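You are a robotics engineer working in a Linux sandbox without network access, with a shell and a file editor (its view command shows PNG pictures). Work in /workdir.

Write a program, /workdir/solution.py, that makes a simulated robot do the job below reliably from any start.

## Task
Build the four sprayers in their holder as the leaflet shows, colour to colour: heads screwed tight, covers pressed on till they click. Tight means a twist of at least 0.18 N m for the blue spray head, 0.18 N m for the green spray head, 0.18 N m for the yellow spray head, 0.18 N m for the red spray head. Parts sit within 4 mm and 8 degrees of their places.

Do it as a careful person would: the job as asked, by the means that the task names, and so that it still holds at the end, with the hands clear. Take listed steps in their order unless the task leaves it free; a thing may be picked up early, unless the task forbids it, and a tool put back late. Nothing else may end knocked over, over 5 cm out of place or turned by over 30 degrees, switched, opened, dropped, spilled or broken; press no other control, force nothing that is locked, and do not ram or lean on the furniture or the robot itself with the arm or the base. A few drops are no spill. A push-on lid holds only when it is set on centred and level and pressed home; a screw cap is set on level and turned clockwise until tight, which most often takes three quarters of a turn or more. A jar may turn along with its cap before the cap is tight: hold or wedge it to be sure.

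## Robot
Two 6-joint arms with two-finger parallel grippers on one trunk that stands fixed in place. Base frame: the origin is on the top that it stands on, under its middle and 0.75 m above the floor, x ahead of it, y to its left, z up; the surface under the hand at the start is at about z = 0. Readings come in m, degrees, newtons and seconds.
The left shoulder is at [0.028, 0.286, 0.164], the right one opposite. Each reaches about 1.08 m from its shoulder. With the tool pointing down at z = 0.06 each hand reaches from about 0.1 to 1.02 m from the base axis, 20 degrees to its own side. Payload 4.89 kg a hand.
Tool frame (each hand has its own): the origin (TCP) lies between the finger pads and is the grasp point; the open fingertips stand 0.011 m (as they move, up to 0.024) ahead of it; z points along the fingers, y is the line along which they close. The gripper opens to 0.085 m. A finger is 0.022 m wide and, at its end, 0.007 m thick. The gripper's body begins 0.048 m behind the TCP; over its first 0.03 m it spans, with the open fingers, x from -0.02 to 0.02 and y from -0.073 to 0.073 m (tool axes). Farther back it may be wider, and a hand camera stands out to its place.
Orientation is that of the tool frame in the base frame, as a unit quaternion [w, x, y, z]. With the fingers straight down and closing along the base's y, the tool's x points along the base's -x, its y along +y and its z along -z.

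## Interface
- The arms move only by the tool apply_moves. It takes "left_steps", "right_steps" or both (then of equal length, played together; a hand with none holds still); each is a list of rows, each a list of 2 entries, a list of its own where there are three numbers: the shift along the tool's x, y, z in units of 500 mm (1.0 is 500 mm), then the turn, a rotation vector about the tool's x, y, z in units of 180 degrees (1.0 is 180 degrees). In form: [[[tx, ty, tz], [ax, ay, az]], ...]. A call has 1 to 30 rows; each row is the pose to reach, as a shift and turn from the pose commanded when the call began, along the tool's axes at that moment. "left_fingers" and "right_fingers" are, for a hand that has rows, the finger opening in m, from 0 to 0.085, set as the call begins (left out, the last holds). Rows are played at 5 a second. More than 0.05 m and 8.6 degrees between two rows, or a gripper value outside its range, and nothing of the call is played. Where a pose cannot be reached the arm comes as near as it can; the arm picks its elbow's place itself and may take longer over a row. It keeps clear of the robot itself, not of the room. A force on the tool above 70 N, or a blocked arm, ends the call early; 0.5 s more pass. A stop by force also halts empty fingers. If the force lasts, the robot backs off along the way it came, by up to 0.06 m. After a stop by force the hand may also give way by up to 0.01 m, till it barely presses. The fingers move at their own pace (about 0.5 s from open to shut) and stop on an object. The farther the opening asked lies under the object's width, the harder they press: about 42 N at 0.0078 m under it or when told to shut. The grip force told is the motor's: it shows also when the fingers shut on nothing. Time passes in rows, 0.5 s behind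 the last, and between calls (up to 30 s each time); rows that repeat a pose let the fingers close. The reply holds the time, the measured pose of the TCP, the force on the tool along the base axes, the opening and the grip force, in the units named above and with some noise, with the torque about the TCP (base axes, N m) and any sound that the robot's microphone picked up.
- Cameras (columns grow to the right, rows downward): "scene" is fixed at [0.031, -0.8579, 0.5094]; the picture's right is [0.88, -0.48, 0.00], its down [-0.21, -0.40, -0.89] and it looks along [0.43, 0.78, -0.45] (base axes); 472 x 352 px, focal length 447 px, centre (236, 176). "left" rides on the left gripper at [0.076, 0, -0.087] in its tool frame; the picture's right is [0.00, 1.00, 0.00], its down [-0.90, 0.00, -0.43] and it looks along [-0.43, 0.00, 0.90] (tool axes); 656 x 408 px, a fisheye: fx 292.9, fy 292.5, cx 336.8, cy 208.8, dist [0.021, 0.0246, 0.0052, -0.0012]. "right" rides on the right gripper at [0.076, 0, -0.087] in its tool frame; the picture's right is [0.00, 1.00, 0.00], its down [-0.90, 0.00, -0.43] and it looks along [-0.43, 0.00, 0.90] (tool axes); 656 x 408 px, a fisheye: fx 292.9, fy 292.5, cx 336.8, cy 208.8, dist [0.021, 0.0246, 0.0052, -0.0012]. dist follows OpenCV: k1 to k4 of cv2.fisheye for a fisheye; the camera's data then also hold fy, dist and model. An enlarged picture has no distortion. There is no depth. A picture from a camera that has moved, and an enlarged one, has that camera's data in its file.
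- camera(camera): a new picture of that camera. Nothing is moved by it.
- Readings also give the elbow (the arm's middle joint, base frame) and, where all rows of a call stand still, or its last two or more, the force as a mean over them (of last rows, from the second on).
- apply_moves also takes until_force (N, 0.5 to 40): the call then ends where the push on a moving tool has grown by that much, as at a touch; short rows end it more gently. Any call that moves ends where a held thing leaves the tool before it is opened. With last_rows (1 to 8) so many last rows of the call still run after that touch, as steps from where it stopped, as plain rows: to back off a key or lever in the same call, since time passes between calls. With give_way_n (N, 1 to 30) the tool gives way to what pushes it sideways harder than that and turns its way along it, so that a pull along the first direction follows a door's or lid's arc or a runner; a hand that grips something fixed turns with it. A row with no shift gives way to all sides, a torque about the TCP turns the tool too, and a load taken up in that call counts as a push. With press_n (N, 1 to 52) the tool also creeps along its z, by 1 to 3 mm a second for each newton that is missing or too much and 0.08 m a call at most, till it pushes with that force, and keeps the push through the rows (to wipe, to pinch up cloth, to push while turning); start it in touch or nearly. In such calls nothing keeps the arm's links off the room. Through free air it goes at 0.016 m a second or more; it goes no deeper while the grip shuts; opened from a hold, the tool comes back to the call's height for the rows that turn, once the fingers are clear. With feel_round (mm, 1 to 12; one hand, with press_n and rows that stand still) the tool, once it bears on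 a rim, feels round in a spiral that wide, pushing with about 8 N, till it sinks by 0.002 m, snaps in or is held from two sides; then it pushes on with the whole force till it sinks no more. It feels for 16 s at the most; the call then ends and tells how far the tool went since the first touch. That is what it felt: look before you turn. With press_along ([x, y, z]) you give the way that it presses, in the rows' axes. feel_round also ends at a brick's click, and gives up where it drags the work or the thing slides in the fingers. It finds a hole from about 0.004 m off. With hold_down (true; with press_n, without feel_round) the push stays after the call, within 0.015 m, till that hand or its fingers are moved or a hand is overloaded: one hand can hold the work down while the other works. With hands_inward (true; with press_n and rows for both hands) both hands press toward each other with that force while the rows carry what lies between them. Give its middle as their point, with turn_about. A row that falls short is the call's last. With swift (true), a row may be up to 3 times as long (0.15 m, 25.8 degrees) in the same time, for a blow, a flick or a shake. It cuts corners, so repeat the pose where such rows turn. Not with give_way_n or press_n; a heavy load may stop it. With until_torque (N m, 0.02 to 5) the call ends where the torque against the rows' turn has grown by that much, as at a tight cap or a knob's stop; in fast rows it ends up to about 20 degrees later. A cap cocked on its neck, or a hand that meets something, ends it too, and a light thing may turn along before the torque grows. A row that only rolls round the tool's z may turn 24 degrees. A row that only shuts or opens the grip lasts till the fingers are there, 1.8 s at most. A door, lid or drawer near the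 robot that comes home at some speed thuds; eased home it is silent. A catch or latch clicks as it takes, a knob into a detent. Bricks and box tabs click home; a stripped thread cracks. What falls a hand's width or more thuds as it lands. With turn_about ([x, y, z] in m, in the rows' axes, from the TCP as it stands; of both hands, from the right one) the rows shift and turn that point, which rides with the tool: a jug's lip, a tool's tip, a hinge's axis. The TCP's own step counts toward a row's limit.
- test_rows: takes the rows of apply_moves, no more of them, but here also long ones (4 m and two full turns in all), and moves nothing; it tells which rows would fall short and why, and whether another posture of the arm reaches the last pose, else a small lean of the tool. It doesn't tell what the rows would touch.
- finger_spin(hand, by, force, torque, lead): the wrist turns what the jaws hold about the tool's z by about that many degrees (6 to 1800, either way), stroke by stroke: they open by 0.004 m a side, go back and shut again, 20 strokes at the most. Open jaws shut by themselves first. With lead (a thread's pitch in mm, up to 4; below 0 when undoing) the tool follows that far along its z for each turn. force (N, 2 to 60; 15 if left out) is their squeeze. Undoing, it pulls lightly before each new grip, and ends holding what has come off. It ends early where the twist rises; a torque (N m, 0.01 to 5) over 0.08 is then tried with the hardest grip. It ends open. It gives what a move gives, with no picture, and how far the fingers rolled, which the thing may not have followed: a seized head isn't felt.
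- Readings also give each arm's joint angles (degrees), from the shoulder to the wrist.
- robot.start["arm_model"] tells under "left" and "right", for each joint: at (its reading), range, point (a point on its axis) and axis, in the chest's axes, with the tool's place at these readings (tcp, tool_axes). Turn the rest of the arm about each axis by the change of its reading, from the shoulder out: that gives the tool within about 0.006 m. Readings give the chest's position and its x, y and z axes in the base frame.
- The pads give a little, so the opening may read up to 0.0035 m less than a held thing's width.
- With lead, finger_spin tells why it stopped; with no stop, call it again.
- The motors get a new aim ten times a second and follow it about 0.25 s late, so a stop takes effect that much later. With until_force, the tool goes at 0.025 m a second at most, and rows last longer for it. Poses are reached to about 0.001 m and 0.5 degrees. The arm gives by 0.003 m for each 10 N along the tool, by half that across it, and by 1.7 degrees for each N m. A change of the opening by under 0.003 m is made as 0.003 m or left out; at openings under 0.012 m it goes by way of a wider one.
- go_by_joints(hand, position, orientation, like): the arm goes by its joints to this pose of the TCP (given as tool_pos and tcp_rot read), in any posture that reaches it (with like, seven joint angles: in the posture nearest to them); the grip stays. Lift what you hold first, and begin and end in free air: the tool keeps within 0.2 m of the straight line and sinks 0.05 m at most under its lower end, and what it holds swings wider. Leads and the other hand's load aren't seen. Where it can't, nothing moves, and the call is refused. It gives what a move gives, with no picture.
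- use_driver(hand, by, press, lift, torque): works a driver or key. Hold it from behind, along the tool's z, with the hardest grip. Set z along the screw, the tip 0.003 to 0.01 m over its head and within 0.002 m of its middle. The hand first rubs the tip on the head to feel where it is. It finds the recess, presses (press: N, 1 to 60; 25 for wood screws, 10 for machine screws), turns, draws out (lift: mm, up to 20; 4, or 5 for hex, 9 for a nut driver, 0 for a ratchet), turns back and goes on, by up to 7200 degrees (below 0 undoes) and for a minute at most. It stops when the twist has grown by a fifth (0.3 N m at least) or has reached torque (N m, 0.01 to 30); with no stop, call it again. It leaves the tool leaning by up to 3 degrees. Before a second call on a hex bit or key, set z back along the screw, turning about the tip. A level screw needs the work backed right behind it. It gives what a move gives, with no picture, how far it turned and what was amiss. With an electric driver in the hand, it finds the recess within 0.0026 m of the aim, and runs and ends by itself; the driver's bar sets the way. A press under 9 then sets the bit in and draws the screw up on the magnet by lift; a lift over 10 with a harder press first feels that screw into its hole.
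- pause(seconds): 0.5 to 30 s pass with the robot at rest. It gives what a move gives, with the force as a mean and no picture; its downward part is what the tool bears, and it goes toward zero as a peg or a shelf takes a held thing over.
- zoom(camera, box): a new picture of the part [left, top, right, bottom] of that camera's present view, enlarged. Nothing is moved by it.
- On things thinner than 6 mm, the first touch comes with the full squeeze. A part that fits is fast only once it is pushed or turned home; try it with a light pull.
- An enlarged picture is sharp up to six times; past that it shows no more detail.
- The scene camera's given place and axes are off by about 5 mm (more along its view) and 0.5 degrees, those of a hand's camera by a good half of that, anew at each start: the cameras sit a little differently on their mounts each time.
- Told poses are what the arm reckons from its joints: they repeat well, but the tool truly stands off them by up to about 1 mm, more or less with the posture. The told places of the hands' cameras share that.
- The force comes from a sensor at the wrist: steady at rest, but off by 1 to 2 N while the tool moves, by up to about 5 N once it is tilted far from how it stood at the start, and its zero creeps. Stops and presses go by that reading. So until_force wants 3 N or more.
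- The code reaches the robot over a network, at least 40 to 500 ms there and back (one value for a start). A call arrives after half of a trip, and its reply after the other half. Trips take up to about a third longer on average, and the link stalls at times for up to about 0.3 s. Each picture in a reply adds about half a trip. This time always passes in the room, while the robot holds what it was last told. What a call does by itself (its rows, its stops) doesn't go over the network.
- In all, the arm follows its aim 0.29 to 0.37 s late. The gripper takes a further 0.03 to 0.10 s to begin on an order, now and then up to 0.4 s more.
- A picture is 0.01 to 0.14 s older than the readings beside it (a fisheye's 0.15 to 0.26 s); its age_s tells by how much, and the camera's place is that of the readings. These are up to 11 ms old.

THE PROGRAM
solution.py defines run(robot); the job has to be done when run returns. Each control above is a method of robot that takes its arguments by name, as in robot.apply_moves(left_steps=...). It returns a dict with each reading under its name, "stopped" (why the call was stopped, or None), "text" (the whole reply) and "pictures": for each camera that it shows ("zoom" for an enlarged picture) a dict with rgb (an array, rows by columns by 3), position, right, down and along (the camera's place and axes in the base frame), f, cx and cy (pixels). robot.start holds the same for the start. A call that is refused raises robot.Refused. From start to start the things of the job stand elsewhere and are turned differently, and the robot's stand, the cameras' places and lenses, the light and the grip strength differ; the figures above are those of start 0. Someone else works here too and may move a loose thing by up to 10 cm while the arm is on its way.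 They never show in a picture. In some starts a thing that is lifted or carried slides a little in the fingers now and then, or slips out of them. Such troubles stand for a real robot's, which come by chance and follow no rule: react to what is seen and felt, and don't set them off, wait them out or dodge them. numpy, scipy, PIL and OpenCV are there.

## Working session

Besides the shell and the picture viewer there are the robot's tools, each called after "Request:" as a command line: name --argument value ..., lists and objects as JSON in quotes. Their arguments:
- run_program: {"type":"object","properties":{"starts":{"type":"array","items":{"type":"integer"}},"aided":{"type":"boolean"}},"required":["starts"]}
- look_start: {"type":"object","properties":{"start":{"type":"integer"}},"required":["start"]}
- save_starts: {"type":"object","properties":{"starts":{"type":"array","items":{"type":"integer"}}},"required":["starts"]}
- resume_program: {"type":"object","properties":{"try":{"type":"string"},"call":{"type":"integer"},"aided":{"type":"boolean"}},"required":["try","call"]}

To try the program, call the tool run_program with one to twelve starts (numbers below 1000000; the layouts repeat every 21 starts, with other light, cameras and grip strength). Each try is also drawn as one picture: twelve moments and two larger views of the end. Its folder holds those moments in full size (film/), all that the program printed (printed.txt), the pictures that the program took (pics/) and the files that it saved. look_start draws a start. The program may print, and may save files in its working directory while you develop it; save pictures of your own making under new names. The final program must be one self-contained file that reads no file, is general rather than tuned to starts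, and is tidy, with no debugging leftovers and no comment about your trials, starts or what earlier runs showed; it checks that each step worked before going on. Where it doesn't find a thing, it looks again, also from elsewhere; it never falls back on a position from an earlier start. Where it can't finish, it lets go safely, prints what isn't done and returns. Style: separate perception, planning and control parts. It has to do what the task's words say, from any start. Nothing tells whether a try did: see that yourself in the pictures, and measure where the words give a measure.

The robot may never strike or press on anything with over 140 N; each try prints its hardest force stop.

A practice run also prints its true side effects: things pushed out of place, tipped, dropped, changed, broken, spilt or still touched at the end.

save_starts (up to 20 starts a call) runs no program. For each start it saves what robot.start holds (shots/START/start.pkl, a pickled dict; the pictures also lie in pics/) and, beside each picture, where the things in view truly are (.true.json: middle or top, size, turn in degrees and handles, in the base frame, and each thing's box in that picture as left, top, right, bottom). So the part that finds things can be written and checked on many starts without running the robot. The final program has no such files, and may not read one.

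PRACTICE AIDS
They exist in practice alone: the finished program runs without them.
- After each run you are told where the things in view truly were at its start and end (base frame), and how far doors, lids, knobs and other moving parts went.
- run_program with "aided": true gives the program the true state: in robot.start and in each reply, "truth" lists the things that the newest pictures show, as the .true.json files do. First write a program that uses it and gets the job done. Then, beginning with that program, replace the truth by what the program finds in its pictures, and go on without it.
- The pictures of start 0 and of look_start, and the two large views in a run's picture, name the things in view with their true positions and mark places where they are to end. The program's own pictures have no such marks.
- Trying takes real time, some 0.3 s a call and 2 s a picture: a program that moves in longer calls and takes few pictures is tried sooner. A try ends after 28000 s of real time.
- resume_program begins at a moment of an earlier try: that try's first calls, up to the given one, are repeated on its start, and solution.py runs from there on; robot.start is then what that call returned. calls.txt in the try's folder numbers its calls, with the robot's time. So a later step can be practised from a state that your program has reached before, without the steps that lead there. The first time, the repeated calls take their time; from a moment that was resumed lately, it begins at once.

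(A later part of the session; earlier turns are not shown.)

```bash
cd /workdir && cat src/h_control.py src/i_cell.py exp/debug.py
```

```text
# ======================================================================
# Control
# ======================================================================

class Trouble(Exception):
    """A step did not go as planned."""


class Link:
    """The robot, with its latest readings."""

    def __init__(self, robot):
        self.robot, self.readings = robot, dict(robot.start)
        self.sounds = ""

    def call(self, control, **arguments):
        try:
            reply = getattr(self.robot, control)(**arguments)
        except self.robot.Refused as refusal:
            raise Trouble(f"{control} was refused: {refusal}") from None
        self.readings.update(reply)
        self.sounds += str(reply.get("heard", ""))
        return reply


class Arm:
    """Moves one arm through given tool poses and takes pictures with its camera."""

    CAMERA = shift(0.076, 0, -0.087) @ turn(Y, -25.5) @ turn(Z, 90)
    FOCAL, MIDDLE, SIZE = 293, np.array([336, 208]), np.array([656, 408])

    def __init__(self, link, side):
        self.link, self.side = link, side
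        self.linkage, self.lens = Linkage(side, link.readings), Lens()
        self.load = None   # the part in the fingers
        self.grip = None   # how it is held

    def reading(self, name):
        return np.array(self.link.readings[f"{self.side}_{name}"], float)

    @property
    def pose(self):
        pose = shift(*self.reading("tool_pos"))
        pose[:3, :3] = Rotation.from_quat(np.roll(self.reading("tcp_rot"), -1)).as_matrix()
        return pose

    @property
    def joints(self):
        return np.delete(self.reading("joint angles"), 2)

    @property
    def opening(self):
        return float(np.clip(self.reading("gripper_width"), 0, 0.085))

    @property
    def hand(self):
        if self.load is None:
            return hand_with(self.opening)
        return hand_with(self.opening, self.load.kind, inverse(self.grip.tool))

    def pinches(self, width):
        """Whether the fingers press on something of about this width."""
        return self.reading("grasp_force") > 10 and -5.5 * MM < self.opening - width < 3.5 * MM

    @property
    def spheres(self):
        return self.linkage.all_spheres(self.joints, round(self.opening, 3))

    def play(self, poses, fingers=None, **options):
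        """Goes through the poses, one a row, and tells why the robot stopped early, or None."""
        poses = list(poses)
        while poses:
            back, rows = inverse(self.pose), []
            while poses and len(rows) < 30 and separation(self.pose, poses[0])[1] < 170:
                step = back @ poses.pop(0)
                rows.append([(step[:3, 3] / 0.5).tolist(), (rotation_vector(step) / 180).tolist()])
            arguments = {f"{self.side}_steps": rows, **options}
            if fingers is not None:
                arguments[f"{self.side}_fingers"] = float(fingers)
            stopped = self.link.call("apply_moves", **arguments)["stopped"]
            if self.load:
                self.load.pose = self.pose @ inverse(self.grip.tool)
            if stopped:
                return stopped
        return None

    def move(self, poses, fingers=None):
        """Goes through the poses in free air."""
        stopped = self.play(poses, fingers)
        distance, angle = separation(self.pose, poses[-1])
        if stopped or distance > 0.012 or angle > 4:
            raise Trouble(f"the {self.side} arm did not arrive: {stopped or 'it fell short'}")

    def line(self, target, step=0.035, fingers=None, settle=0):
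        self.move(straight(self.pose, target, step) + [target] * settle, fingers)

    def feel(self, target, force=4, fingers=None):
        """Goes slowly to a pose, or until something is touched."""
        return self.play(straight(self.pose, target, 0.005), fingers, until_force=force)

    def press(self, force, rows=4, **options):
        """Pushes straight down."""
        pose = self.pose
        return self.play([pose] * rows, press_n=force, press_along=(-pose[2, :3]).tolist(), **options)

    def set_fingers(self, opening):
        self.play([self.pose], opening)
        for _ in range(3):
            if abs(self.opening - opening) > 3 * MM and (opening > self.opening or self.reading("grasp_force") < 20):
                self.play([self.pose] * 2, opening)

    def pixels(self, points):
        """Roughly where points show in the camera's picture."""
        local = carry(inverse(self.pose @ self.CAMERA), np.reshape(points, (-1, 3)))
        return self.MIDDLE + self.FOCAL * np.arctan2(np.hypot(*local.T[:2]), local[:, 2])[:, None] * unit(local[:, :2])

    def zoom_box(self, points, field):
        """The box of the camera's picture that shows some points and at least a field of view."""
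        pixels = np.clip(self.pixels(points), 0, self.SIZE)
        width = np.clip(np.ptp(pixels, axis=0).max() + 30, self.FOCAL * np.radians(field), 380)
        half = width / 2 * self.SIZE / self.SIZE[0]
        middle = np.clip((pixels.min(0) + pixels.max(0)) / 2, half + 1, self.SIZE - half - 1)
        return [*(middle - half).tolist(), *(middle + half).tolist()]


class Cell:
    """Both arms at their table: moves them clear of everything, and keeps the world up to date."""

    # Where the right hand looks from for a view of the whole table: x, y, heading and lean.
    SURVEY = ((0.44, -0.08, 90, 0), (0.45, -0.32, 0, 0), (0.38, -0.24, -90, -8), (0.36, -0.27, -155, -12))

    def __init__(self, robot):
        self.link = Link(robot)
        self.arms = [Arm(self.link, side) for side in ("right", "left")]
        self.linkages = [arm.linkage for arm in self.arms]
        feet = [Box(shift(*linkage.column[:2], 0.02), np.array([0.078, 0.078, 0.02]), 0.078) for linkage in self.linkages]
        self.world = World(feet + boxes_round([(*robot.start["pictures"]["scene"]["position"], 0.12)]))
        left = self.arms[1].spheres
        self.world.wall = max(self.world.wall, (left[:, 1] + left[:, 3]).max())
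        self.unseen = [block((0.2, 2), (-0.33, 0.33), (0, 0.16))]

    def arm_of(self, linkage):
        return self.arms[self.linkages.index(linkage)]

    def other(self, arm):
        return self.arms[arm is self.arms[0]]

    def space(self, arm, without=(), alone=False):
        """Where an arm can be; alone, as if the other one were out of its way."""
        other = self.other(arm)
        boxes = boxes_round([other.linkage.column]) if alone else boxes_round(other.spheres, 0.015)
        return Space(arm.linkage, scenery(self.world, (arm.load, *without)) + self.unseen + boxes)

    def make_room(self, arm, postures):
        """Takes the other arm out of the way of an arm that is to pass through some postures."""
        other = self.other(arm)
        postures = [arm.joints, *(joints for joints in postures if np.isfinite(joints[0]))]
        swept = np.concatenate([arm.linkage.all_spheres(np.linspace(a, b, int(np.abs(a - b).max() / 12) + 2), 0.085)[:, ::2]
                                for a, b in zip(postures, postures[1:] + postures[-1:])]).reshape(-1, 4)
        now = sphere_gap(other.spheres, swept)
        if now > 0.07:
            return
        space = self.space(other)
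        rests = RESTS + [0, 0, 0, 0, 0, np.clip(other.joints[5], -90, 90)]
        rests = rests[space.gaps(rests, other.hand) > TRAVEL_GAP]
        gaps = np.array([sphere_gap(other.linkage.all_spheres(rest, 0.085), swept) for rest in rests])
        costs = np.abs(rests - other.joints).max(1) / 1500 - np.minimum(gaps, 0.16)
        for k in np.argsort(costs)[:6]:
            if gaps[k] > now + 0.01 and (route := space.route(other.joints, rests[k], other.hand)):
                return other.move(tool_path(other.linkage, route))

    def travel(self, arm, pose, fingers=None, then=()):
        """Takes the tool to a pose through free air; then lists poses that it will go to afterwards."""
        joints = arm.linkage.solve(pose)
        if not np.isfinite(joints[0]):
            raise Trouble(f"the {arm.side} arm cannot reach that far")
        self.make_room(arm, arm.linkage.solve([pose, *then]))
        hand = arm.hand if fingers is None else np.concatenate([arm.hand, hand_with(fingers)])
        space = self.space(arm)
        route = space.gaps(joints[None], hand)[0] > -2 * MM and space.route(arm.joints, joints, hand)
        if not route:
            raise Trouble(f"the {arm.side} arm finds no free way")
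        arm.move(tool_path(arm.linkage, route), fingers)

    def rise(self, arm, height, way=Z, without=()):
        """Draws the hand up until all of it and its load is above a height, or as far as there is room."""
        spheres = carry_spheres(arm.pose, arm.hand)
        needed = height - (spheres[:, 2] - spheres[:, 3]).min()
        if needed > 2 * MM:
            arm.line(self.space(arm, without).reach(arm.pose, way * needed / way[2], arm.hand))

    def look(self, arm, points, field=40):
        picture = self.link.call("zoom", camera=arm.side, box=arm.zoom_box(points, field))["pictures"]["zoom"]
        return View(picture, arm.lens, np.concatenate([each.spheres for each in self.arms]))

    def sweep(self, arm, offset=np.eye(4)):
        """Views of an arm's half of the table."""
        sign, views = arm.linkage.mirror[1], []
        for x, y, yaw, lean in self.SURVEY:
            pose = pointing_down(x, y * sign, 0.42, yaw * sign) @ turn(Y, lean) @ offset
            if self.space(arm, alone=True).along(pose[None], arm.hand) > 0.01:
                self.travel(arm, pose)
                views += [self.look(arm, carry(arm.pose, (0.02, side, 0.45)), 58) for side in (-0.27, 0.27)]
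        return views

    def survey(self):
        """Finds the holder, learns the cameras from it, and finds everything else."""
        world, seen = self.world, []
        for arm in self.arms:
            arm.line(shift(z=max(0.45 - arm.pose[2, 3], 0)) @ arm.pose)
        for arm in self.arms:
            views = self.sweep(arm)
            arm.lens.table = table_colour(views)
            for offset in shift(), shift(0.04, 0.04, 0.05), shift(-0.04, -0.04, -0.04):
                if world.holder.pose is None:
                    views += self.sweep(arm, offset) if offset[:3, 3].any() else []
                    world.holder.pose = spot_holder(views)
            if world.holder.pose is None:
                raise Trouble("the holder is nowhere to be seen")
            calibrate(arm.lens, views, world.holder)
            middle = carry(world.holder.pose, (-0.05, 0, 0.23))
            for yaw in -90, 90:
                self.travel(arm, pointing_down(*middle, yaw * arm.linkage.mirror[1]) @ shift(-0.04))
                views.append(self.look(arm, carry(world.holder.pose, (-0.05, -0.03, 0.04)), 66))
            if calibrate(arm.lens, views, world.holder) < 0.4:
                raise Trouble("the holder does not look as it should")
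            seen += views
        world.find_leaflet(seen)
        world.find_wall(seen)
        world.detect(seen, world.missing)
        self.unseen = []

    def search(self, part):
        """Looks for a part: round where it was last seen, then over the whole table from more than one place."""
        world, views = self.world, []
        for _ in range(4 if part.last_seen is not None else 0):
            linkage, joints = plan_vantage(world, self.linkages, part.last_seen, [view.pose[:3, 3] for view in views])
            if linkage:
                self.travel(self.arm_of(linkage), linkage.pose(joints))
                views.append(self.look(self.arm_of(linkage), part.last_seen * [1, 1, 0], 62))
            if len(views) > 1:
                world.review(views, part.last_seen, 0.2)
                world.detect(views, world.missing)
            if part.pose is not None:
                return
        for offset in shift(0.03, -0.05, 0.04), shift(-0.05, 0.05, -0.03):
            for arm in self.arms:
                views += self.sweep(arm, offset)
                world.review(views, world.holder.centre, 2)
                world.detect(views, world.missing)
                if part.pose is not None:
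                    return
        part.last_seen = None
        raise Trouble(f"the {part} is nowhere to be seen")
# ---- development hooks (not part of the program)
import pickle as _pk, time as _tm, traceback as _tb
_LOG=open('log.txt','w');_S={'n':0,'cell':None,'truth':{},'views':[]}
def _log(*a): print(*a,file=_LOG,flush=True)
def _f(v,k=1000,d=1): return '['+' '.join('%.*f'%(d,x*k) for x in np.ravel(v))+']'
_call=Link.call
def _c(self,control,**kw):
    r=_call(self,control,**kw);_S['n']+=1
    for t in r.get('truth',[]): _S['truth'].setdefault(t['name'],{})[tuple(np.round(t['centre'],2)) if 'tube' in t['name'] else 0]=t
    _S['fresh']=r.get('truth',[])
    if control!='zoom':
        s='left' if 'left_steps' in kw else 'right' if 'right_steps' in kw else _S.get('side','left');_S['side']=s;R=self.readings
        q=Rotation.from_quat(np.roll(R[s+'_tcp_rot'],-1)).as_matrix()
        _log('  #%d t%.0f'%(_S['n'],R['time_s']),s[0],len(kw.get(s+'_steps',[])),{k:v for k,v in kw.items() if 'steps' not in k and k!='press_along'} or '',_f(R[s+'_tool_pos']),'yaw %.1f'%np.degrees(np.arctan2(-q[0,1],q[1,1])),'F',_f(R[s+'_force'],1),'Tz %.2f'%R[s+'_ft_torque'][2],'w %.1f %.0f'%(R[s+'_gripper_width']*1000,R[s+'_grasp_force']),'q %.0f'%R[s+'_joint angles'][6],(r['stopped'] or '')[:170],r.get('heard',''),' '.join(l[:200] for l in r['text'].split('\n') if not l.startswith(('left','right','chest','time_s','stopped','heard','truth'))))
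    else: _log('  #%d zoom'%_S['n'],kw['camera'])
    return r
Link.call=_c
def _true(thing,pose):
    c=carry(pose,thing.kind.shape.centre)
    x=[t for t in _S.get('fresh',[]) if t['name'].split()[-1]==thing.kind.name.split()[-1] and (thing.kind is TUBE or t['name'].startswith(thing.colour))]
    if not x: return ''
    t=min(x,key=lambda t:np.linalg.norm(c-t['centre']))
    return 'ERR %s yaw %.1f tilt %.1f/%d'%(_f(c-t['centre']),wrapped(heading(pose)-t['yaw'],thing.kind.period) if thing.kind.period else 0,angle_between(pose[:3,2],Z),t['tilt'])
_fit=fit;_S['quiet']=0
def fit(thing,pose,views,others,pivot,spread,reaches):
    r=_fit(thing,pose,views,others,pivot,spread,reaches)
    if not _S['quiet']:
        m=shift(*marked_point(thing.kind));d=inverse(pivot)@r.pose@inverse(pose)@pivot
        _log('     fit',thing,'%d/%d'%(r.agreed.sum(),r.expected.sum()),'moved',_f(d[:3,3]),_f(rotation_vector(d),1),_true(thing,r.pose))
        _S['fits'].append((_S['n'],thing.kind.name,thing.colour,pose,r.pose,pivot,spread,reaches,[(o.kind.name,o.colour,o.pose) for o in others if o is not thing and o.pose is not None]))
    return r
_S['fits']=[]
_det=World.detect
def _d(self,views,wanted):
    _S['quiet']+=1;wanted=list(wanted);_det(self,views,wanted);_S['quiet']-=1
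    _log('   detect',len(views),'views:',', '.join('%s %s'%(t,'MISSING' if t.pose is None else _f(t.centre,d=0)+' t%.0f'%angle_between(t.pose[:3,2],Z)) for t in wanted))
World.detect=_d
_look=Cell.look
def _l(self,arm,points,field=40):
    v=_look(self,arm,points,field)
    _S['views'].append((_S['n'],arm.side,v.told,v.focal,v.middle,np.concatenate([a.spheres for a in self.arms]).astype(np.float32),cv2.imencode('.png',v.rgb[:,:,::-1])[1] if _KEEP else None,arm.pose))
    return v
_KEEP=False
Cell.look=_l
def _state(b):
    w=b.world;return dict(n=_S['n'],wall=w.wall,things=[(t.pose,t.colour,t.fitted,t.last_seen) for t in (w.holder,w.rack,w.stand,w.leaflet,*w.parts)],lens=[(a.lens.correction,a.lens.table) for a in b.cell.arms])
_S['states']=[]
def _dump(): _pk.dump({k:_S[k] for k in('states','fits','views')},open('debug.pkl','wb'))
_adv=Builder.advance
def _a(self,kind,pending):
    _S['states'].append(_state(self));_log('== advance',kind.name,pending,'after call',_S['n'],'cpu %.0f'%_tm.process_time())
    try: return _adv(self,kind,pending)
    except Trouble as t: _log('!! TROUBLE',t);raise
Builder.advance=_a
_pick=Builder.pick
def _p(self,T):
    _log('-- pick',T.part,_f(T.part.centre,d=0),T.linkage.side,'cost %.1f slant %.0f w %.0f open %.0f release %.0f'%(T.cost,slant_of(T.part.pose@T.grip.tool),T.grip.width*1000,T.opening*1000,T.release*1000),'to',_f(T.goal[:3,3]))
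    return _pick(self,T)
Builder.pick=_p
_screw=Builder.screw
def _sc(self,arm,start,opening):
    p=_screw(self,arm,start,opening);_log('-- screwed',arm.load,'heading %.1f'%heading(p),'Tz %.2f'%arm.reading('ft_torque')[2]);return p
Builder.screw=_sc
_run=run
def run(robot):
    if 'STATE' in globals():
        st=_pk.loads(STATE);_S['n']=st['n']
        def sv(self):
            w=self.world;w.wall=st['wall'];self.unseen=[]
            for t,x in zip((w.holder,w.rack,w.stand,w.leaflet,*w.parts),st['things']): t.pose,t.colour,t.fitted,t.last_seen=x
            for a,x in zip(self.arms,st['lens']): a.lens.correction,a.lens.table=x
        Cell.survey=sv
    try: _run(robot)
    except Exception: _log(_tb.format_exc());print(_tb.format_exc()[-700:])
    finally: _dump();print('calls',_S['n'],'cpu %.0f'%_tm.process_time())
```

```bash
cd /workdir && cat src/a_geometry.py src/b_shapes.py src/c_models.py
```

```text
"""Builds four colour-coded sprayers in their holder.

The file has four parts: models (what the things and the robot look like),
perception (what the pictures show), planning (where the arms may go) and
control (what the arms do). Lengths are in metres, angles in degrees unless a
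name says otherwise, and a pose is a 4 x 4 matrix in the robot's base frame.
"""
import itertools
from collections import namedtuple
from dataclasses import dataclass
from functools import lru_cache

import cv2
import numpy as np
from scipy.sparse.csgraph import dijkstra
from scipy.spatial import ConvexHull
from scipy.spatial.transform import Rotation

cv2.setNumThreads(1)

MM = 0.001
X, Y, Z = np.eye(3)


def unit(v):
    return v / np.maximum(np.linalg.norm(v, axis=-1, keepdims=True), 1e-12)


def shift(x=0.0, y=0.0, z=0.0):
    pose = np.eye(4)
    pose[:3, 3] = x, y, z
    return pose


def turn(axis, degrees):
    pose = np.eye(4)
    pose[:3, :3] = Rotation.from_rotvec(np.asarray(axis, float) * degrees, degrees=True).as_matrix()
    return pose


def inverse(pose):
    back = np.eye(4)
    back[:3, :3] = pose[:3, :3].T
    back[:3, 3] = -pose[:3, :3].T @ pose[:3, 3]
    return back


def carry(pose, points):
    return np.asarray(points) @ pose[:3, :3].T + pose[:3, 3]


def rotation_vector(pose):
    return Rotation.from_matrix(pose[:3, :3]).as_rotvec(degrees=True)


def angle_between(a, b):
    return float(np.degrees(np.arccos(np.clip(unit(a) @ unit(b), -1, 1))))


def heading(pose):
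    return float(np.degrees(np.arctan2(pose[1, 0], pose[0, 0])))


def wrapped(degrees, period=360):
    return (degrees + period / 2) % period - period / 2


def nudged(pose, step):
    """The pose after a shift (step[:3]) and a turn in radians (step[3:]) in its own axes."""
    return pose @ shift(*step[:3]) @ turn(step[3:], np.degrees(1))


def adjoint(pose):
    """Turns a small step (see nudged) of a frame at this pose into the same step of the outer frame."""
    rotation = pose[:3, :3]
    return np.block([[rotation, np.cross(pose[:3, 3], rotation.T).T], [np.zeros((3, 3)), rotation]])


def pointing_down(x, y, z, yaw=0.0):
    """A tool pose with the fingers straight down and the camera looking toward the given heading."""
    return shift(x, y, z) @ turn(Z, yaw) @ np.diag([-1.0, 1, -1, 1])


def between(a, b, share):
    """The pose a share of the way along the straight move from a to b."""
    step = inverse(a) @ b
    return a @ shift(*step[:3, 3] * share) @ turn(rotation_vector(step), share)


def separation(a, b):
    """Distance and angle between two poses."""
    step = inverse(a) @ b
    return float(np.linalg.norm(step[:3, 3])), float(np.linalg.norm(rotation_vector(step)))


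def straight(a, b, step, swing=8.0):
    """Poses along the straight move from a to b, at most step and swing apart, without a."""
    distance, angle = separation(a, b)
    count = int(max(distance / step, angle / swing)) + 1
    return [between(a, b, (k + 1) / count) for k in range(count)]


# ======================================================================
# Models
# ======================================================================

COLOURS = ("blue", "green", "yellow", "red")
OWN, WHITE, BLACK, GREY, CLEAR, PRINT = "own colour", "white", "black", "grey", "clear", "print"


def slab(x, y, z, bevel=0.0):
    """Corner points of a box with the given extents in mm and bevelled edges."""
    low, high = np.array([x, y, z], float).T
    signs = np.array(list(itertools.product((-1, 1), repeat=3)))
    inner = (low + high) / 2 + signs * ((high - low) / 2 - bevel)
    return np.concatenate([inner + signs * axis * bevel for axis in (X, Y, Z)]) * MM


def spindle(*profile, at=(0, 0), sides=32):
    """Points of a round body from (radius, height) pairs in mm."""
    a = np.linspace(0, 2 * np.pi, sides, endpoint=False)
    return np.concatenate([np.c_[at[0] + r * np.cos(a), at[1] + r * np.sin(a), np.full(sides, z)]
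                           for r, z in profile]) * MM


def rounded(length, width, radius, z):
    """Points of an upright prism with rounded corners, in mm."""
    a = np.radians([90 * k + step for k in range(4) for step in np.linspace(0, 90, 6)])
    centres = np.repeat([[1, 1], [-1, 1], [-1, -1], [1, -1]], 6, axis=0) * [length / 2 - radius, width / 2 - radius]
    outline = centres + radius * np.c_[np.cos(a), np.sin(a)]
    return np.concatenate([np.c_[outline, np.full(len(a), height)] for height in z]) * MM


class Hull:
    """The planes and edges of the convex hull of some points.

    An edge has its two ends and the normals of its two faces, each as long as that face is wide.
    """

    def __init__(self, points):
        hull = ConvexHull(points)
        self.corners = points[hull.vertices]
        self.planes = np.unique(hull.equations.round(6), axis=0)
        edges = [(*np.delete(hull.simplices[face], k), face, other)
                 for face, others in enumerate(hull.neighbors) for k, other in enumerate(others)
                 if face < other and hull.equations[face, :3] @ hull.equations[other, :3] < 0.99999]
        start, end, face, other = np.array(edges).T
        offsets, normals = self.corners - points[start, None], []
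        for normal in hull.equations[face, :3], hull.equations[other, :3]:
            on_face = np.abs(np.einsum("ecj,ej->ec", offsets, normal)) < 1e-6
            across = np.einsum("ecj,ej->ec", offsets, np.cross(normal, unit(points[end] - points[start])))
            normals.append(normal * (np.abs(across) * on_face).max(1, keepdims=True))
        self.edges = points[start], points[end], *normals

    def span(self, origin, rays):
        """Where rays enter and leave the hull, and the plane through which they enter."""
        rate = rays @ self.planes[:, :3].T
        rate[np.abs(rate) < 1e-12] = 1e-12
        reach = -(self.planes[:, :3] @ origin + self.planes[:, 3]) / rate
        entries = np.where(rate < 0, reach, -np.inf)
        return entries.max(1), np.where(rate > 0, reach, np.inf).min(1), entries.argmax(1)


class Solid:
    """A convex body of one tone. It may have a convex hole, or be a sleeve without top and bottom."""

    def __init__(self, points, tone, hole=None, sleeve=False, corner=0.0):
        self.hull, self.tone, self.sleeve = Hull(points), tone, sleeve
        self.hole = None if hole is None else Hull(hole)
        low, high = points.min(0), points.max(0)
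        self.centre, self.half = (low + high) / 2, (high - low) / 2
        self.corner = min(corner * MM, *self.half[:2])

    def edges(self):
        start, end, one, other = self.hull.edges
        if self.sleeve:
            one, other = (np.where(np.abs(unit(n)[:, 2:]) > 0.9, 0, n) for n in (one, other))
        if self.hole is None:
            return start, end, one, other
        a, b, *normals = self.hole.edges
        rim = (np.abs(a[:, 2] - b[:, 2]) < 1e-6) & (np.abs(a[:, 2] - self.centre[2]) > self.half[2] - 1e-5)
        normals = [np.where(np.abs(unit(n)[:, 2:]) > 0.9, n, -n) for n in normals]
        return tuple(np.concatenate([outer, inner[rim]]) for outer, inner in zip((start, end, one, other), (a, b, *normals)))

    def depth(self, origin, rays):
        enter, leave, plane = self.hull.span(origin, rays)
        if self.hole is not None:
            hole_in, hole_out, _ = self.hole.span(origin, rays)
            enter = np.where((hole_in < enter + 1e-5) & (enter < hole_out), hole_out + 1e-5, enter)
        hit = (enter < leave) & (enter > 0)
        if self.sleeve:
            hit &= np.abs(self.hull.planes[plane, 2]) < 0.9
        return np.where(hit, enter, np.inf)


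class Shape:
    """A thing made of solids, with sample points along all its edges."""

    def __init__(self, *solids, spacing=1.5 * MM):
        self.solids = solids
        self.opaque = [solid for solid in solids if solid.tone != CLEAR]
        self.corners = np.concatenate([solid.hull.corners for solid in solids])
        self.centre = (self.corners.min(0) + self.corners.max(0)) / 2
        self.radius = np.linalg.norm(self.corners - self.centre, axis=1).max()
        self.tones = np.array([solid.tone for solid in self.opaque] + [""])
        self.glossy = np.array([solid.tone == OWN and not solid.sleeve for solid in self.opaque])
        samples = []
        for index, solid in enumerate(self.opaque):
            start, end, one, other = solid.edges()
            length = np.linalg.norm(end - start, axis=1)
            count = np.maximum(1, np.round(length / spacing)).astype(int)
            edge = np.repeat(np.arange(len(count)), count)
            share = np.concatenate([(np.arange(n) + 0.5) / n for n in count])[:, None]
            samples.append((start[edge] + share * (end - start)[edge], unit(end - start)[edge], one[edge],
                            other[edge], (length / count)[edge], np.full(len(edge), index)))
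        self.points, self.tangents, self.one, self.other, self.lengths, self.owners = map(np.concatenate, zip(*samples))

    def blocks(self, origin, points):
        """Which of some points lie behind the shape or within it."""
        distance = np.linalg.norm(points - origin, axis=1)
        rays = (points - origin) / distance[:, None]
        hidden = np.linalg.norm(np.cross(self.centre - origin, rays), axis=1) < self.radius
        if hidden.any():
            hidden[hidden] = np.min([solid.depth(origin, rays[hidden]) for solid in self.solids], axis=0) < distance[hidden] + MM
        return hidden

    def cast(self, origin, rays):
        """Depth of the first hit along each ray and the index of the solid that is hit (-1 for none)."""
        depths = np.array([solid.depth(origin, rays) for solid in self.opaque])
        depth = depths.min(0)
        return depth, np.where(np.isfinite(depth), depths.argmin(0), -1)


def upright_round(tone, *profile, hole=None, at=(0, 0)):
    return Solid(spindle(*profile, at=at), tone, hole=hole and spindle(*hole), corner=99)


# A place at which the fingers can close on a part: the middle between the two contacts (mm, in the
# part's axes), the closing axis, the width there (mm), how far past that middle the fingertips may
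# go (mm, best first), and a cost that ranks it among the part's other pinches.
Pinch = namedtuple("Pinch", "point axis width depths cost")


@dataclass(eq=False)
class Kind:
    """A kind of thing. A part's origin is the middle of its foot, and z is up when it is fitted."""
    name: str
    shape: Shape
    tones: tuple = (OWN,)     # the tones by which it is seen
    period: float = 360       # it looks the same after this turn about z
    rests: tuple = (-Z,)      # directions that can point down when it lies about
    pinches: tuple = ()
    base: str = ""            # the kind that it is fitted onto
    seat: float = 0.0         # height of its origin above the table once it is fitted
    rise: float = 0.06        # how far above its seat it is clear of everything that it enters
    slant: float = 60         # how far the tool may lean when it is fitted


POCKET_PITCH = 109.6 * MM
HOLDER = Kind("holder", Shape(
    Solid(slab((-213, 213), (-39, 39), (0, 38.7)), GREY),
    Solid(slab((-233, 233), (-12, 12), (0, 9)), GREY),
    *(Solid(slab((-30, 30), (-37, -27.7), (38.7, 39)) + (k - 1.5) * POCKET_PITCH * X, colour)
      for k, colour in enumerate(COLOURS))), tones=COLOURS)
RACK = Kind("tube rack", Shape(
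    Solid(slab((-129, 129), (-24, 24), (0, 8)), GREY),
    *(upright_round(GREY, (8.5, 8), (8.5, 58), at=(68.3 * (k - 1.5), 0)) for k in range(4)), spacing=3 * MM),
    tones=(GREY,), period=180)
STAND = Kind("head stand", Shape(
    Solid(slab((-129, 129), (-39.3, 39.3), (0, 8)), GREY),
    *(Solid(rounded(27, 47, 13, (8, 24)) + 68.3 * (k - 1.5) * MM * X, CLEAR, corner=13) for k in range(4)), spacing=3 * MM),
    tones=(GREY,), period=180)

# The leaflet leans back from the middle of its foot. Its dark print and its blank paper are given as
# lines on the sheet: from and to across it, and the height, in mm.
LEAFLET_LEAN = turn(Y, 30)
LEAFLET = Kind("leaflet", Shape(Solid(carry(LEAFLET_LEAN, slab((0, 3), (-208, 208), (0, 302))), WHITE), spacing=0.05))
LEAFLET_INK = ((-195, 195, 283), (-195, 195, 291), (-190, -115, 204), (12, 88, 70), (12, 88, 62), (112, 192, 62))
LEAFLET_PAPER = ((-190, 190, 232), (-190, 190, 150), (-190, -115, 178), (12, 190, 110), (112, 192, 82), (12, 190, 30))

BOTTLE = Kind("bottle", Shape(
    Solid(rounded(56.2, 44.2, 13, (47, 96)), OWN, sleeve=True, corner=13),
    Solid(rounded(56, 44, 13, (0, 110)), CLEAR, corner=13),
    Solid(rounded(44, 38, 15, (110, 118)), CLEAR, corner=15),
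    upright_round(CLEAR, (13.7, 118), (13.7, 146))),
    period=180, rests=(-Z, -Y, -X), base="holder", seat=0.006,
    pinches=(Pinch((0, 0, 92), Y, 44, (9, 2), 0), Pinch((0, 0, 92), X, 56, (9, 2), 0.6),
             Pinch((0, 0, 132), Y, 27, (9,), 3), Pinch((0, 0, 132), X, 27, (9,), 3),
             Pinch((0, 0, 132), unit(X + Y), 27, (9,), 3), Pinch((0, 0, 132), unit(X - Y), 27, (9,), 3)))
RING = Kind("neck ring", Shape(upright_round(OWN, (20.7, 0), (20.7, 11), hole=((14.65, 0), (14.65, 11)))),
            period=0, base="holder", seat=0.122, pinches=(Pinch((0, 0, 5.5), Y, 41.4, (2.5, 0, -2), 0),))
TUBE = Kind("dip tube", Shape(
    upright_round(WHITE, (2.4, 0), (2.4, 126)),
    upright_round(WHITE, (2.4, 126), (8, 136.5)),
    upright_round(BLACK, (12.7, 136.5), (12.7, 139)),
    upright_round(WHITE, (6, 139), (6, 151))),
    tones=(BLACK,), period=0, rests=(-Z, unit(-X - 0.075 * Z)), base="holder", seat=0.016, rise=0.16,
    pinches=(Pinch((0, 0, 146), Y, 12, (3.5, 0), 0),))
HEAD = Kind("spray head", Shape(
    upright_round(OWN, (17.5, 0), (17.5, 18.8), (17.1, 22.2)),
    upright_round(OWN, (12.25, 22.2), (12.25, 33.6)),
    Solid(np.r_[slab((-22.7, 31.1), (-10.75, 10.75), (33.6, 33.7)), slab((-27.6, 35.9), (-12, 12), (46.4, 46.5))], OWN),
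    Solid(slab((26.3, 34.4), (-6, 6), (20, 33.6)), WHITE),
    Solid(np.r_[slab((26.3, 34.4), (-6, 6), (20, 20.1)), slab((39, 43), (-6.75, 6.75), (4, 4.1))], WHITE),
    Solid(slab((-15.5, 23.65), (-7.85, 7.85), (46.5, 57.3), 0.8), WHITE),
    Solid(slab((36, 50.4), (-7.85, 7.85), (35, 50.2), 0.8), WHITE)),
    rests=(-Z, unit(Y + 0.18 * Z), unit(-Y + 0.18 * Z), Z, unit(-X - 0.22 * Z), unit(X - 0.24 * Z)),
    base="dip tube", seat=0.134, slant=5,
    pinches=(Pinch((0, 0, 40), Y, 24, (7, 4), 0), Pinch((11.4, 0, 44), X, 78, (8, 5, 2), 4)))
COVER = Kind("pump cover", Shape(Solid(slab((-30.4, 30.4), (-13.1, 13.1), (0, 15.5), 1.2), OWN)),
             period=180, rests=(-Z, -Y), base="spray head", seat=0.181, rise=0.05, slant=20,
             pinches=(Pinch((0, 0, 8), Y, 26.2, (5, 2), 0), Pinch((0, 0, 8), X, 60.8, (5, 2), 2)))
STEPS = (BOTTLE, RING, TUBE, HEAD, COVER)


@dataclass(eq=False)
class Thing:
    kind: Kind
    colour: str = ""
    pose: np.ndarray = None   # None while its place is not known
    fitted: bool = False
    last_seen: np.ndarray = None

    def forget(self):
        self.last_seen, self.pose, self.fitted = self.centre, None, False

    def __str__(self):
        return f"{self.colour} {self.kind.name}".strip()

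    @property
    def tones(self):
        return tuple(self.colour if tone == OWN else tone for tone in self.kind.tones)

    @property
    def corners(self):
        return carry(self.pose, self.kind.shape.corners)

    @property
    def centre(self):
        return carry(self.pose, self.kind.shape.centre)


def resting(shape, down, yaw=0.0, level=0.0):
    """The pose of a shape that lies with the given direction down, its centre above the origin."""
    axis = np.cross(down, -Z)
    pose = turn(Z, yaw) @ turn(unit(axis) if axis.any() else X, angle_between(down, -Z))
    centre = carry(pose, shape.centre)
    return shift(-centre[0], -centre[1], level - carry(pose, shape.corners)[:, 2].min()) @ pose


def balls(start, end, count, radius):
    """A row of spheres (x, y, z, radius) from start to end."""
    centres = np.linspace(start, end, count, axis=-2)
    return np.concatenate([centres, np.full((*centres.shape[:-1], 1), radius)], -1)


def finger_joint(opening):
    """Where the joint behind a finger pad stands in the tool's y and z, in mm."""
    swing = opening / MM / 2 - 5.7
    return np.array([0, 13.2 + swing, np.sqrt(57.5 ** 2 - swing ** 2) - 77.5])


def fingertip(opening):
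    """How far the fingertips stand ahead of the TCP."""
    return (finger_joint(opening)[2] + 44.5) * MM


@lru_cache(maxsize=None)
def hand_spheres(opening):
    """The gripper and its camera as spheres in the tool frame."""
    half, tip, joint = opening / MM / 2, fingertip(opening) / MM, finger_joint(opening)
    knuckle = joint + [0, 18, -6.5]
    root = np.array([0, 55.2, -63.5]) + np.array([0, 6.9, -23.8]) * opening / 0.085
    finger = np.concatenate(
        [balls((x, half + 3.75, tip - 3.75), (x, half + 3.75, tip - 33.75), 5, 3.75) for x in (-7.25, 0, 7.25)]
        + [balls((0, half + 7.5, tip - 12.5), (0, half + 7.5, tip - 36), 4, 7.5), balls(knuckle, root, 4, 10)]
        + [balls(joint + x * X, knuckle + x * X, 2, 7.5) for x in (-7, 7)]
        + [balls(joint + x * X, (x, 13.2, -77.5), 5, 6.5) for x in (-12, 12)])
    body = np.concatenate([
        balls((0, -10, -69.5), (0, 10, -69.5), 2, 20), balls((0, -28, -92), (0, 28, -92), 2, 28),
        balls((0, 0, -112), (0, 0, -150), 2, 40), balls((-40, 0, -104), (79, 0, -103), 4, 27)])
    return np.concatenate([finger, finger * [1, -1, 1, 1], body]) * MM


def carry_spheres(poses, spheres):
    """Spheres carried by one pose or by an array of poses."""
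    centres = spheres[:, :3] @ np.swapaxes(poses[..., :3, :3], -1, -2) + poses[..., None, :3, 3]
    return np.concatenate([centres, np.broadcast_to(spheres[:, 3:], (*centres.shape[:-1], 1))], -1)


class Linkage:
    """One six-joint arm, elbow up. The left one is the mirror image of the right one."""

    UPPER, FORE, OFFSET, WRIST, TOOL = 0.425, 0.392, 0.134, 0.1, 0.242
    LOW, HIGH = np.array([-130, -60, 12, -60, 18, -172]), np.array([160, 105, 156, 265, 162, 172])

    def __init__(self, side, start):
        self.side = side
        self.mirror = np.array([1, 1 if side == "right" else -1, 1])
        self.shoulder = np.add(start["chest position"], start["arm_model"][side]["point"][0]) * self.mirror

    @property
    def column(self):
        """The part of the arm that never moves, as a sphere."""
        return np.r_[self.shoulder * self.mirror, 0.085]

    def strain(self, joints):
        """A cost that grows where the arm is folded, stretched or near the end of a joint's travel."""
        margin = np.minimum(joints - self.LOW, self.HIGH - joints)
        return (np.maximum(1 - margin / [15, 20, 30, 20, 25, 15], 0) ** 2).sum(-1) * 2

    def _frames(self, joints):
        pan, lift, bend, pitch, yaw, roll = np.moveaxis(np.radians(joints), -1, 0)[..., None]
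        out, across = np.cos(pan) * X + np.sin(pan) * Y, np.cos(pan) * Y - np.sin(pan) * X
        elbow = self.shoulder + self.UPPER * (np.sin(lift) * out + np.cos(lift) * Z)
        cuff = elbow + self.FORE * (np.sin(lift + bend) * out + np.cos(lift + bend) * Z)
        link = np.cos(lift + bend - pitch) * out - np.sin(lift + bend - pitch) * Z
        z = np.cos(yaw) * across + np.sin(yaw) * np.cross(across, link)
        x = -np.cos(roll) * link - np.sin(roll) * np.cross(z, link)
        return across, elbow, cuff, link, cuff + self.OFFSET * across + self.WRIST * link, x, z

    def pose(self, joints):
        """The tool's pose at the given joint angles (any leading dimensions)."""
        *_, wrist, x, z = self._frames(joints)
        x, z, point = x * self.mirror, z * self.mirror, (wrist + self.TOOL * z) * self.mirror
        top = np.stack([x, np.cross(z, x), z, point], -1)
        return np.concatenate([top, np.broadcast_to([0, 0, 0, 1], (*top.shape[:-2], 1, 4))], -2)

    def solve(self, poses):
        """Joint angles for tool poses; NaN where a pose is out of reach."""
        x, z, point = (np.asarray(poses)[..., :3, k] * self.mirror for k in (0, 2, 3))
        wrist = point - self.TOOL * z - self.shoulder
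        with np.errstate(invalid="ignore"):
            radius = np.hypot(wrist[..., 0], wrist[..., 1])
            pan = np.arctan2(wrist[..., 1], wrist[..., 0]) - np.arcsin(self.OFFSET / radius)
            pan = (pan + 0.9 * np.pi) % (2 * np.pi) - 0.9 * np.pi
            out = np.cos(pan)[..., None] * X + np.sin(pan)[..., None] * Y
            across = np.cross(Z, out)
            link = unit(np.cross(z, across))
            cuff = wrist - self.OFFSET * across - self.WRIST * link
            reach, height = (cuff * out).sum(-1), cuff[..., 2]
            bend = np.arccos((reach ** 2 + height ** 2 - self.UPPER ** 2 - self.FORE ** 2) / (2 * self.UPPER * self.FORE))
            lift = np.arctan2(reach, height) - np.arctan2(self.FORE * np.sin(bend), self.UPPER + self.FORE * np.cos(bend))
            pitch = lift + bend + np.arctan2(link[..., 2], (link * out).sum(-1))
            roll = np.arctan2(-(x * np.cross(z, link)).sum(-1), -(x * link).sum(-1))
            joints = np.degrees(np.stack([pan, lift, bend, pitch, np.arccos((z * across).sum(-1)), roll], -1))
            valid = np.all((joints > self.LOW) & (joints < self.HIGH), -1) & (radius > 0.19)
        return np.where(valid[..., None], joints, np.nan)

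    def spheres(self, joints):
        """The shoulder and upper arm, the forearm, and the wrist, each as spheres."""
        across, elbow, cuff, link, wrist, _, z = self._frames(joints)
        shoulder = self.shoulder + 0 * elbow
        upper = [balls(shoulder - 0.1 * Z, shoulder, 3, 0.066), balls(shoulder + 0.05 * across, shoulder + 0.15 * across, 3, 0.066),
                 balls(shoulder + 0.138 * across, elbow + 0.138 * across, 10, 0.058)]
        fore = [balls(elbow + 0.15 * across, elbow, 4, 0.066), balls(elbow + 0.007 * across, cuff + 0.007 * across, 10, 0.048)]
        hand = [balls(cuff - 0.01 * across, cuff + self.OFFSET * across, 4, 0.048),
                balls(cuff + self.OFFSET * across - 0.02 * link, wrist, 4, 0.048), balls(wrist - 0.02 * z, wrist + 0.08 * z, 3, 0.046)]
        return [np.concatenate(part, -2) * [*self.mirror, 1] for part in (upper, fore, hand)]

    def all_spheres(self, joints, opening):
        return np.concatenate([*self.spheres(joints), carry_spheres(self.pose(joints), hand_spheres(opening))], -2)
```

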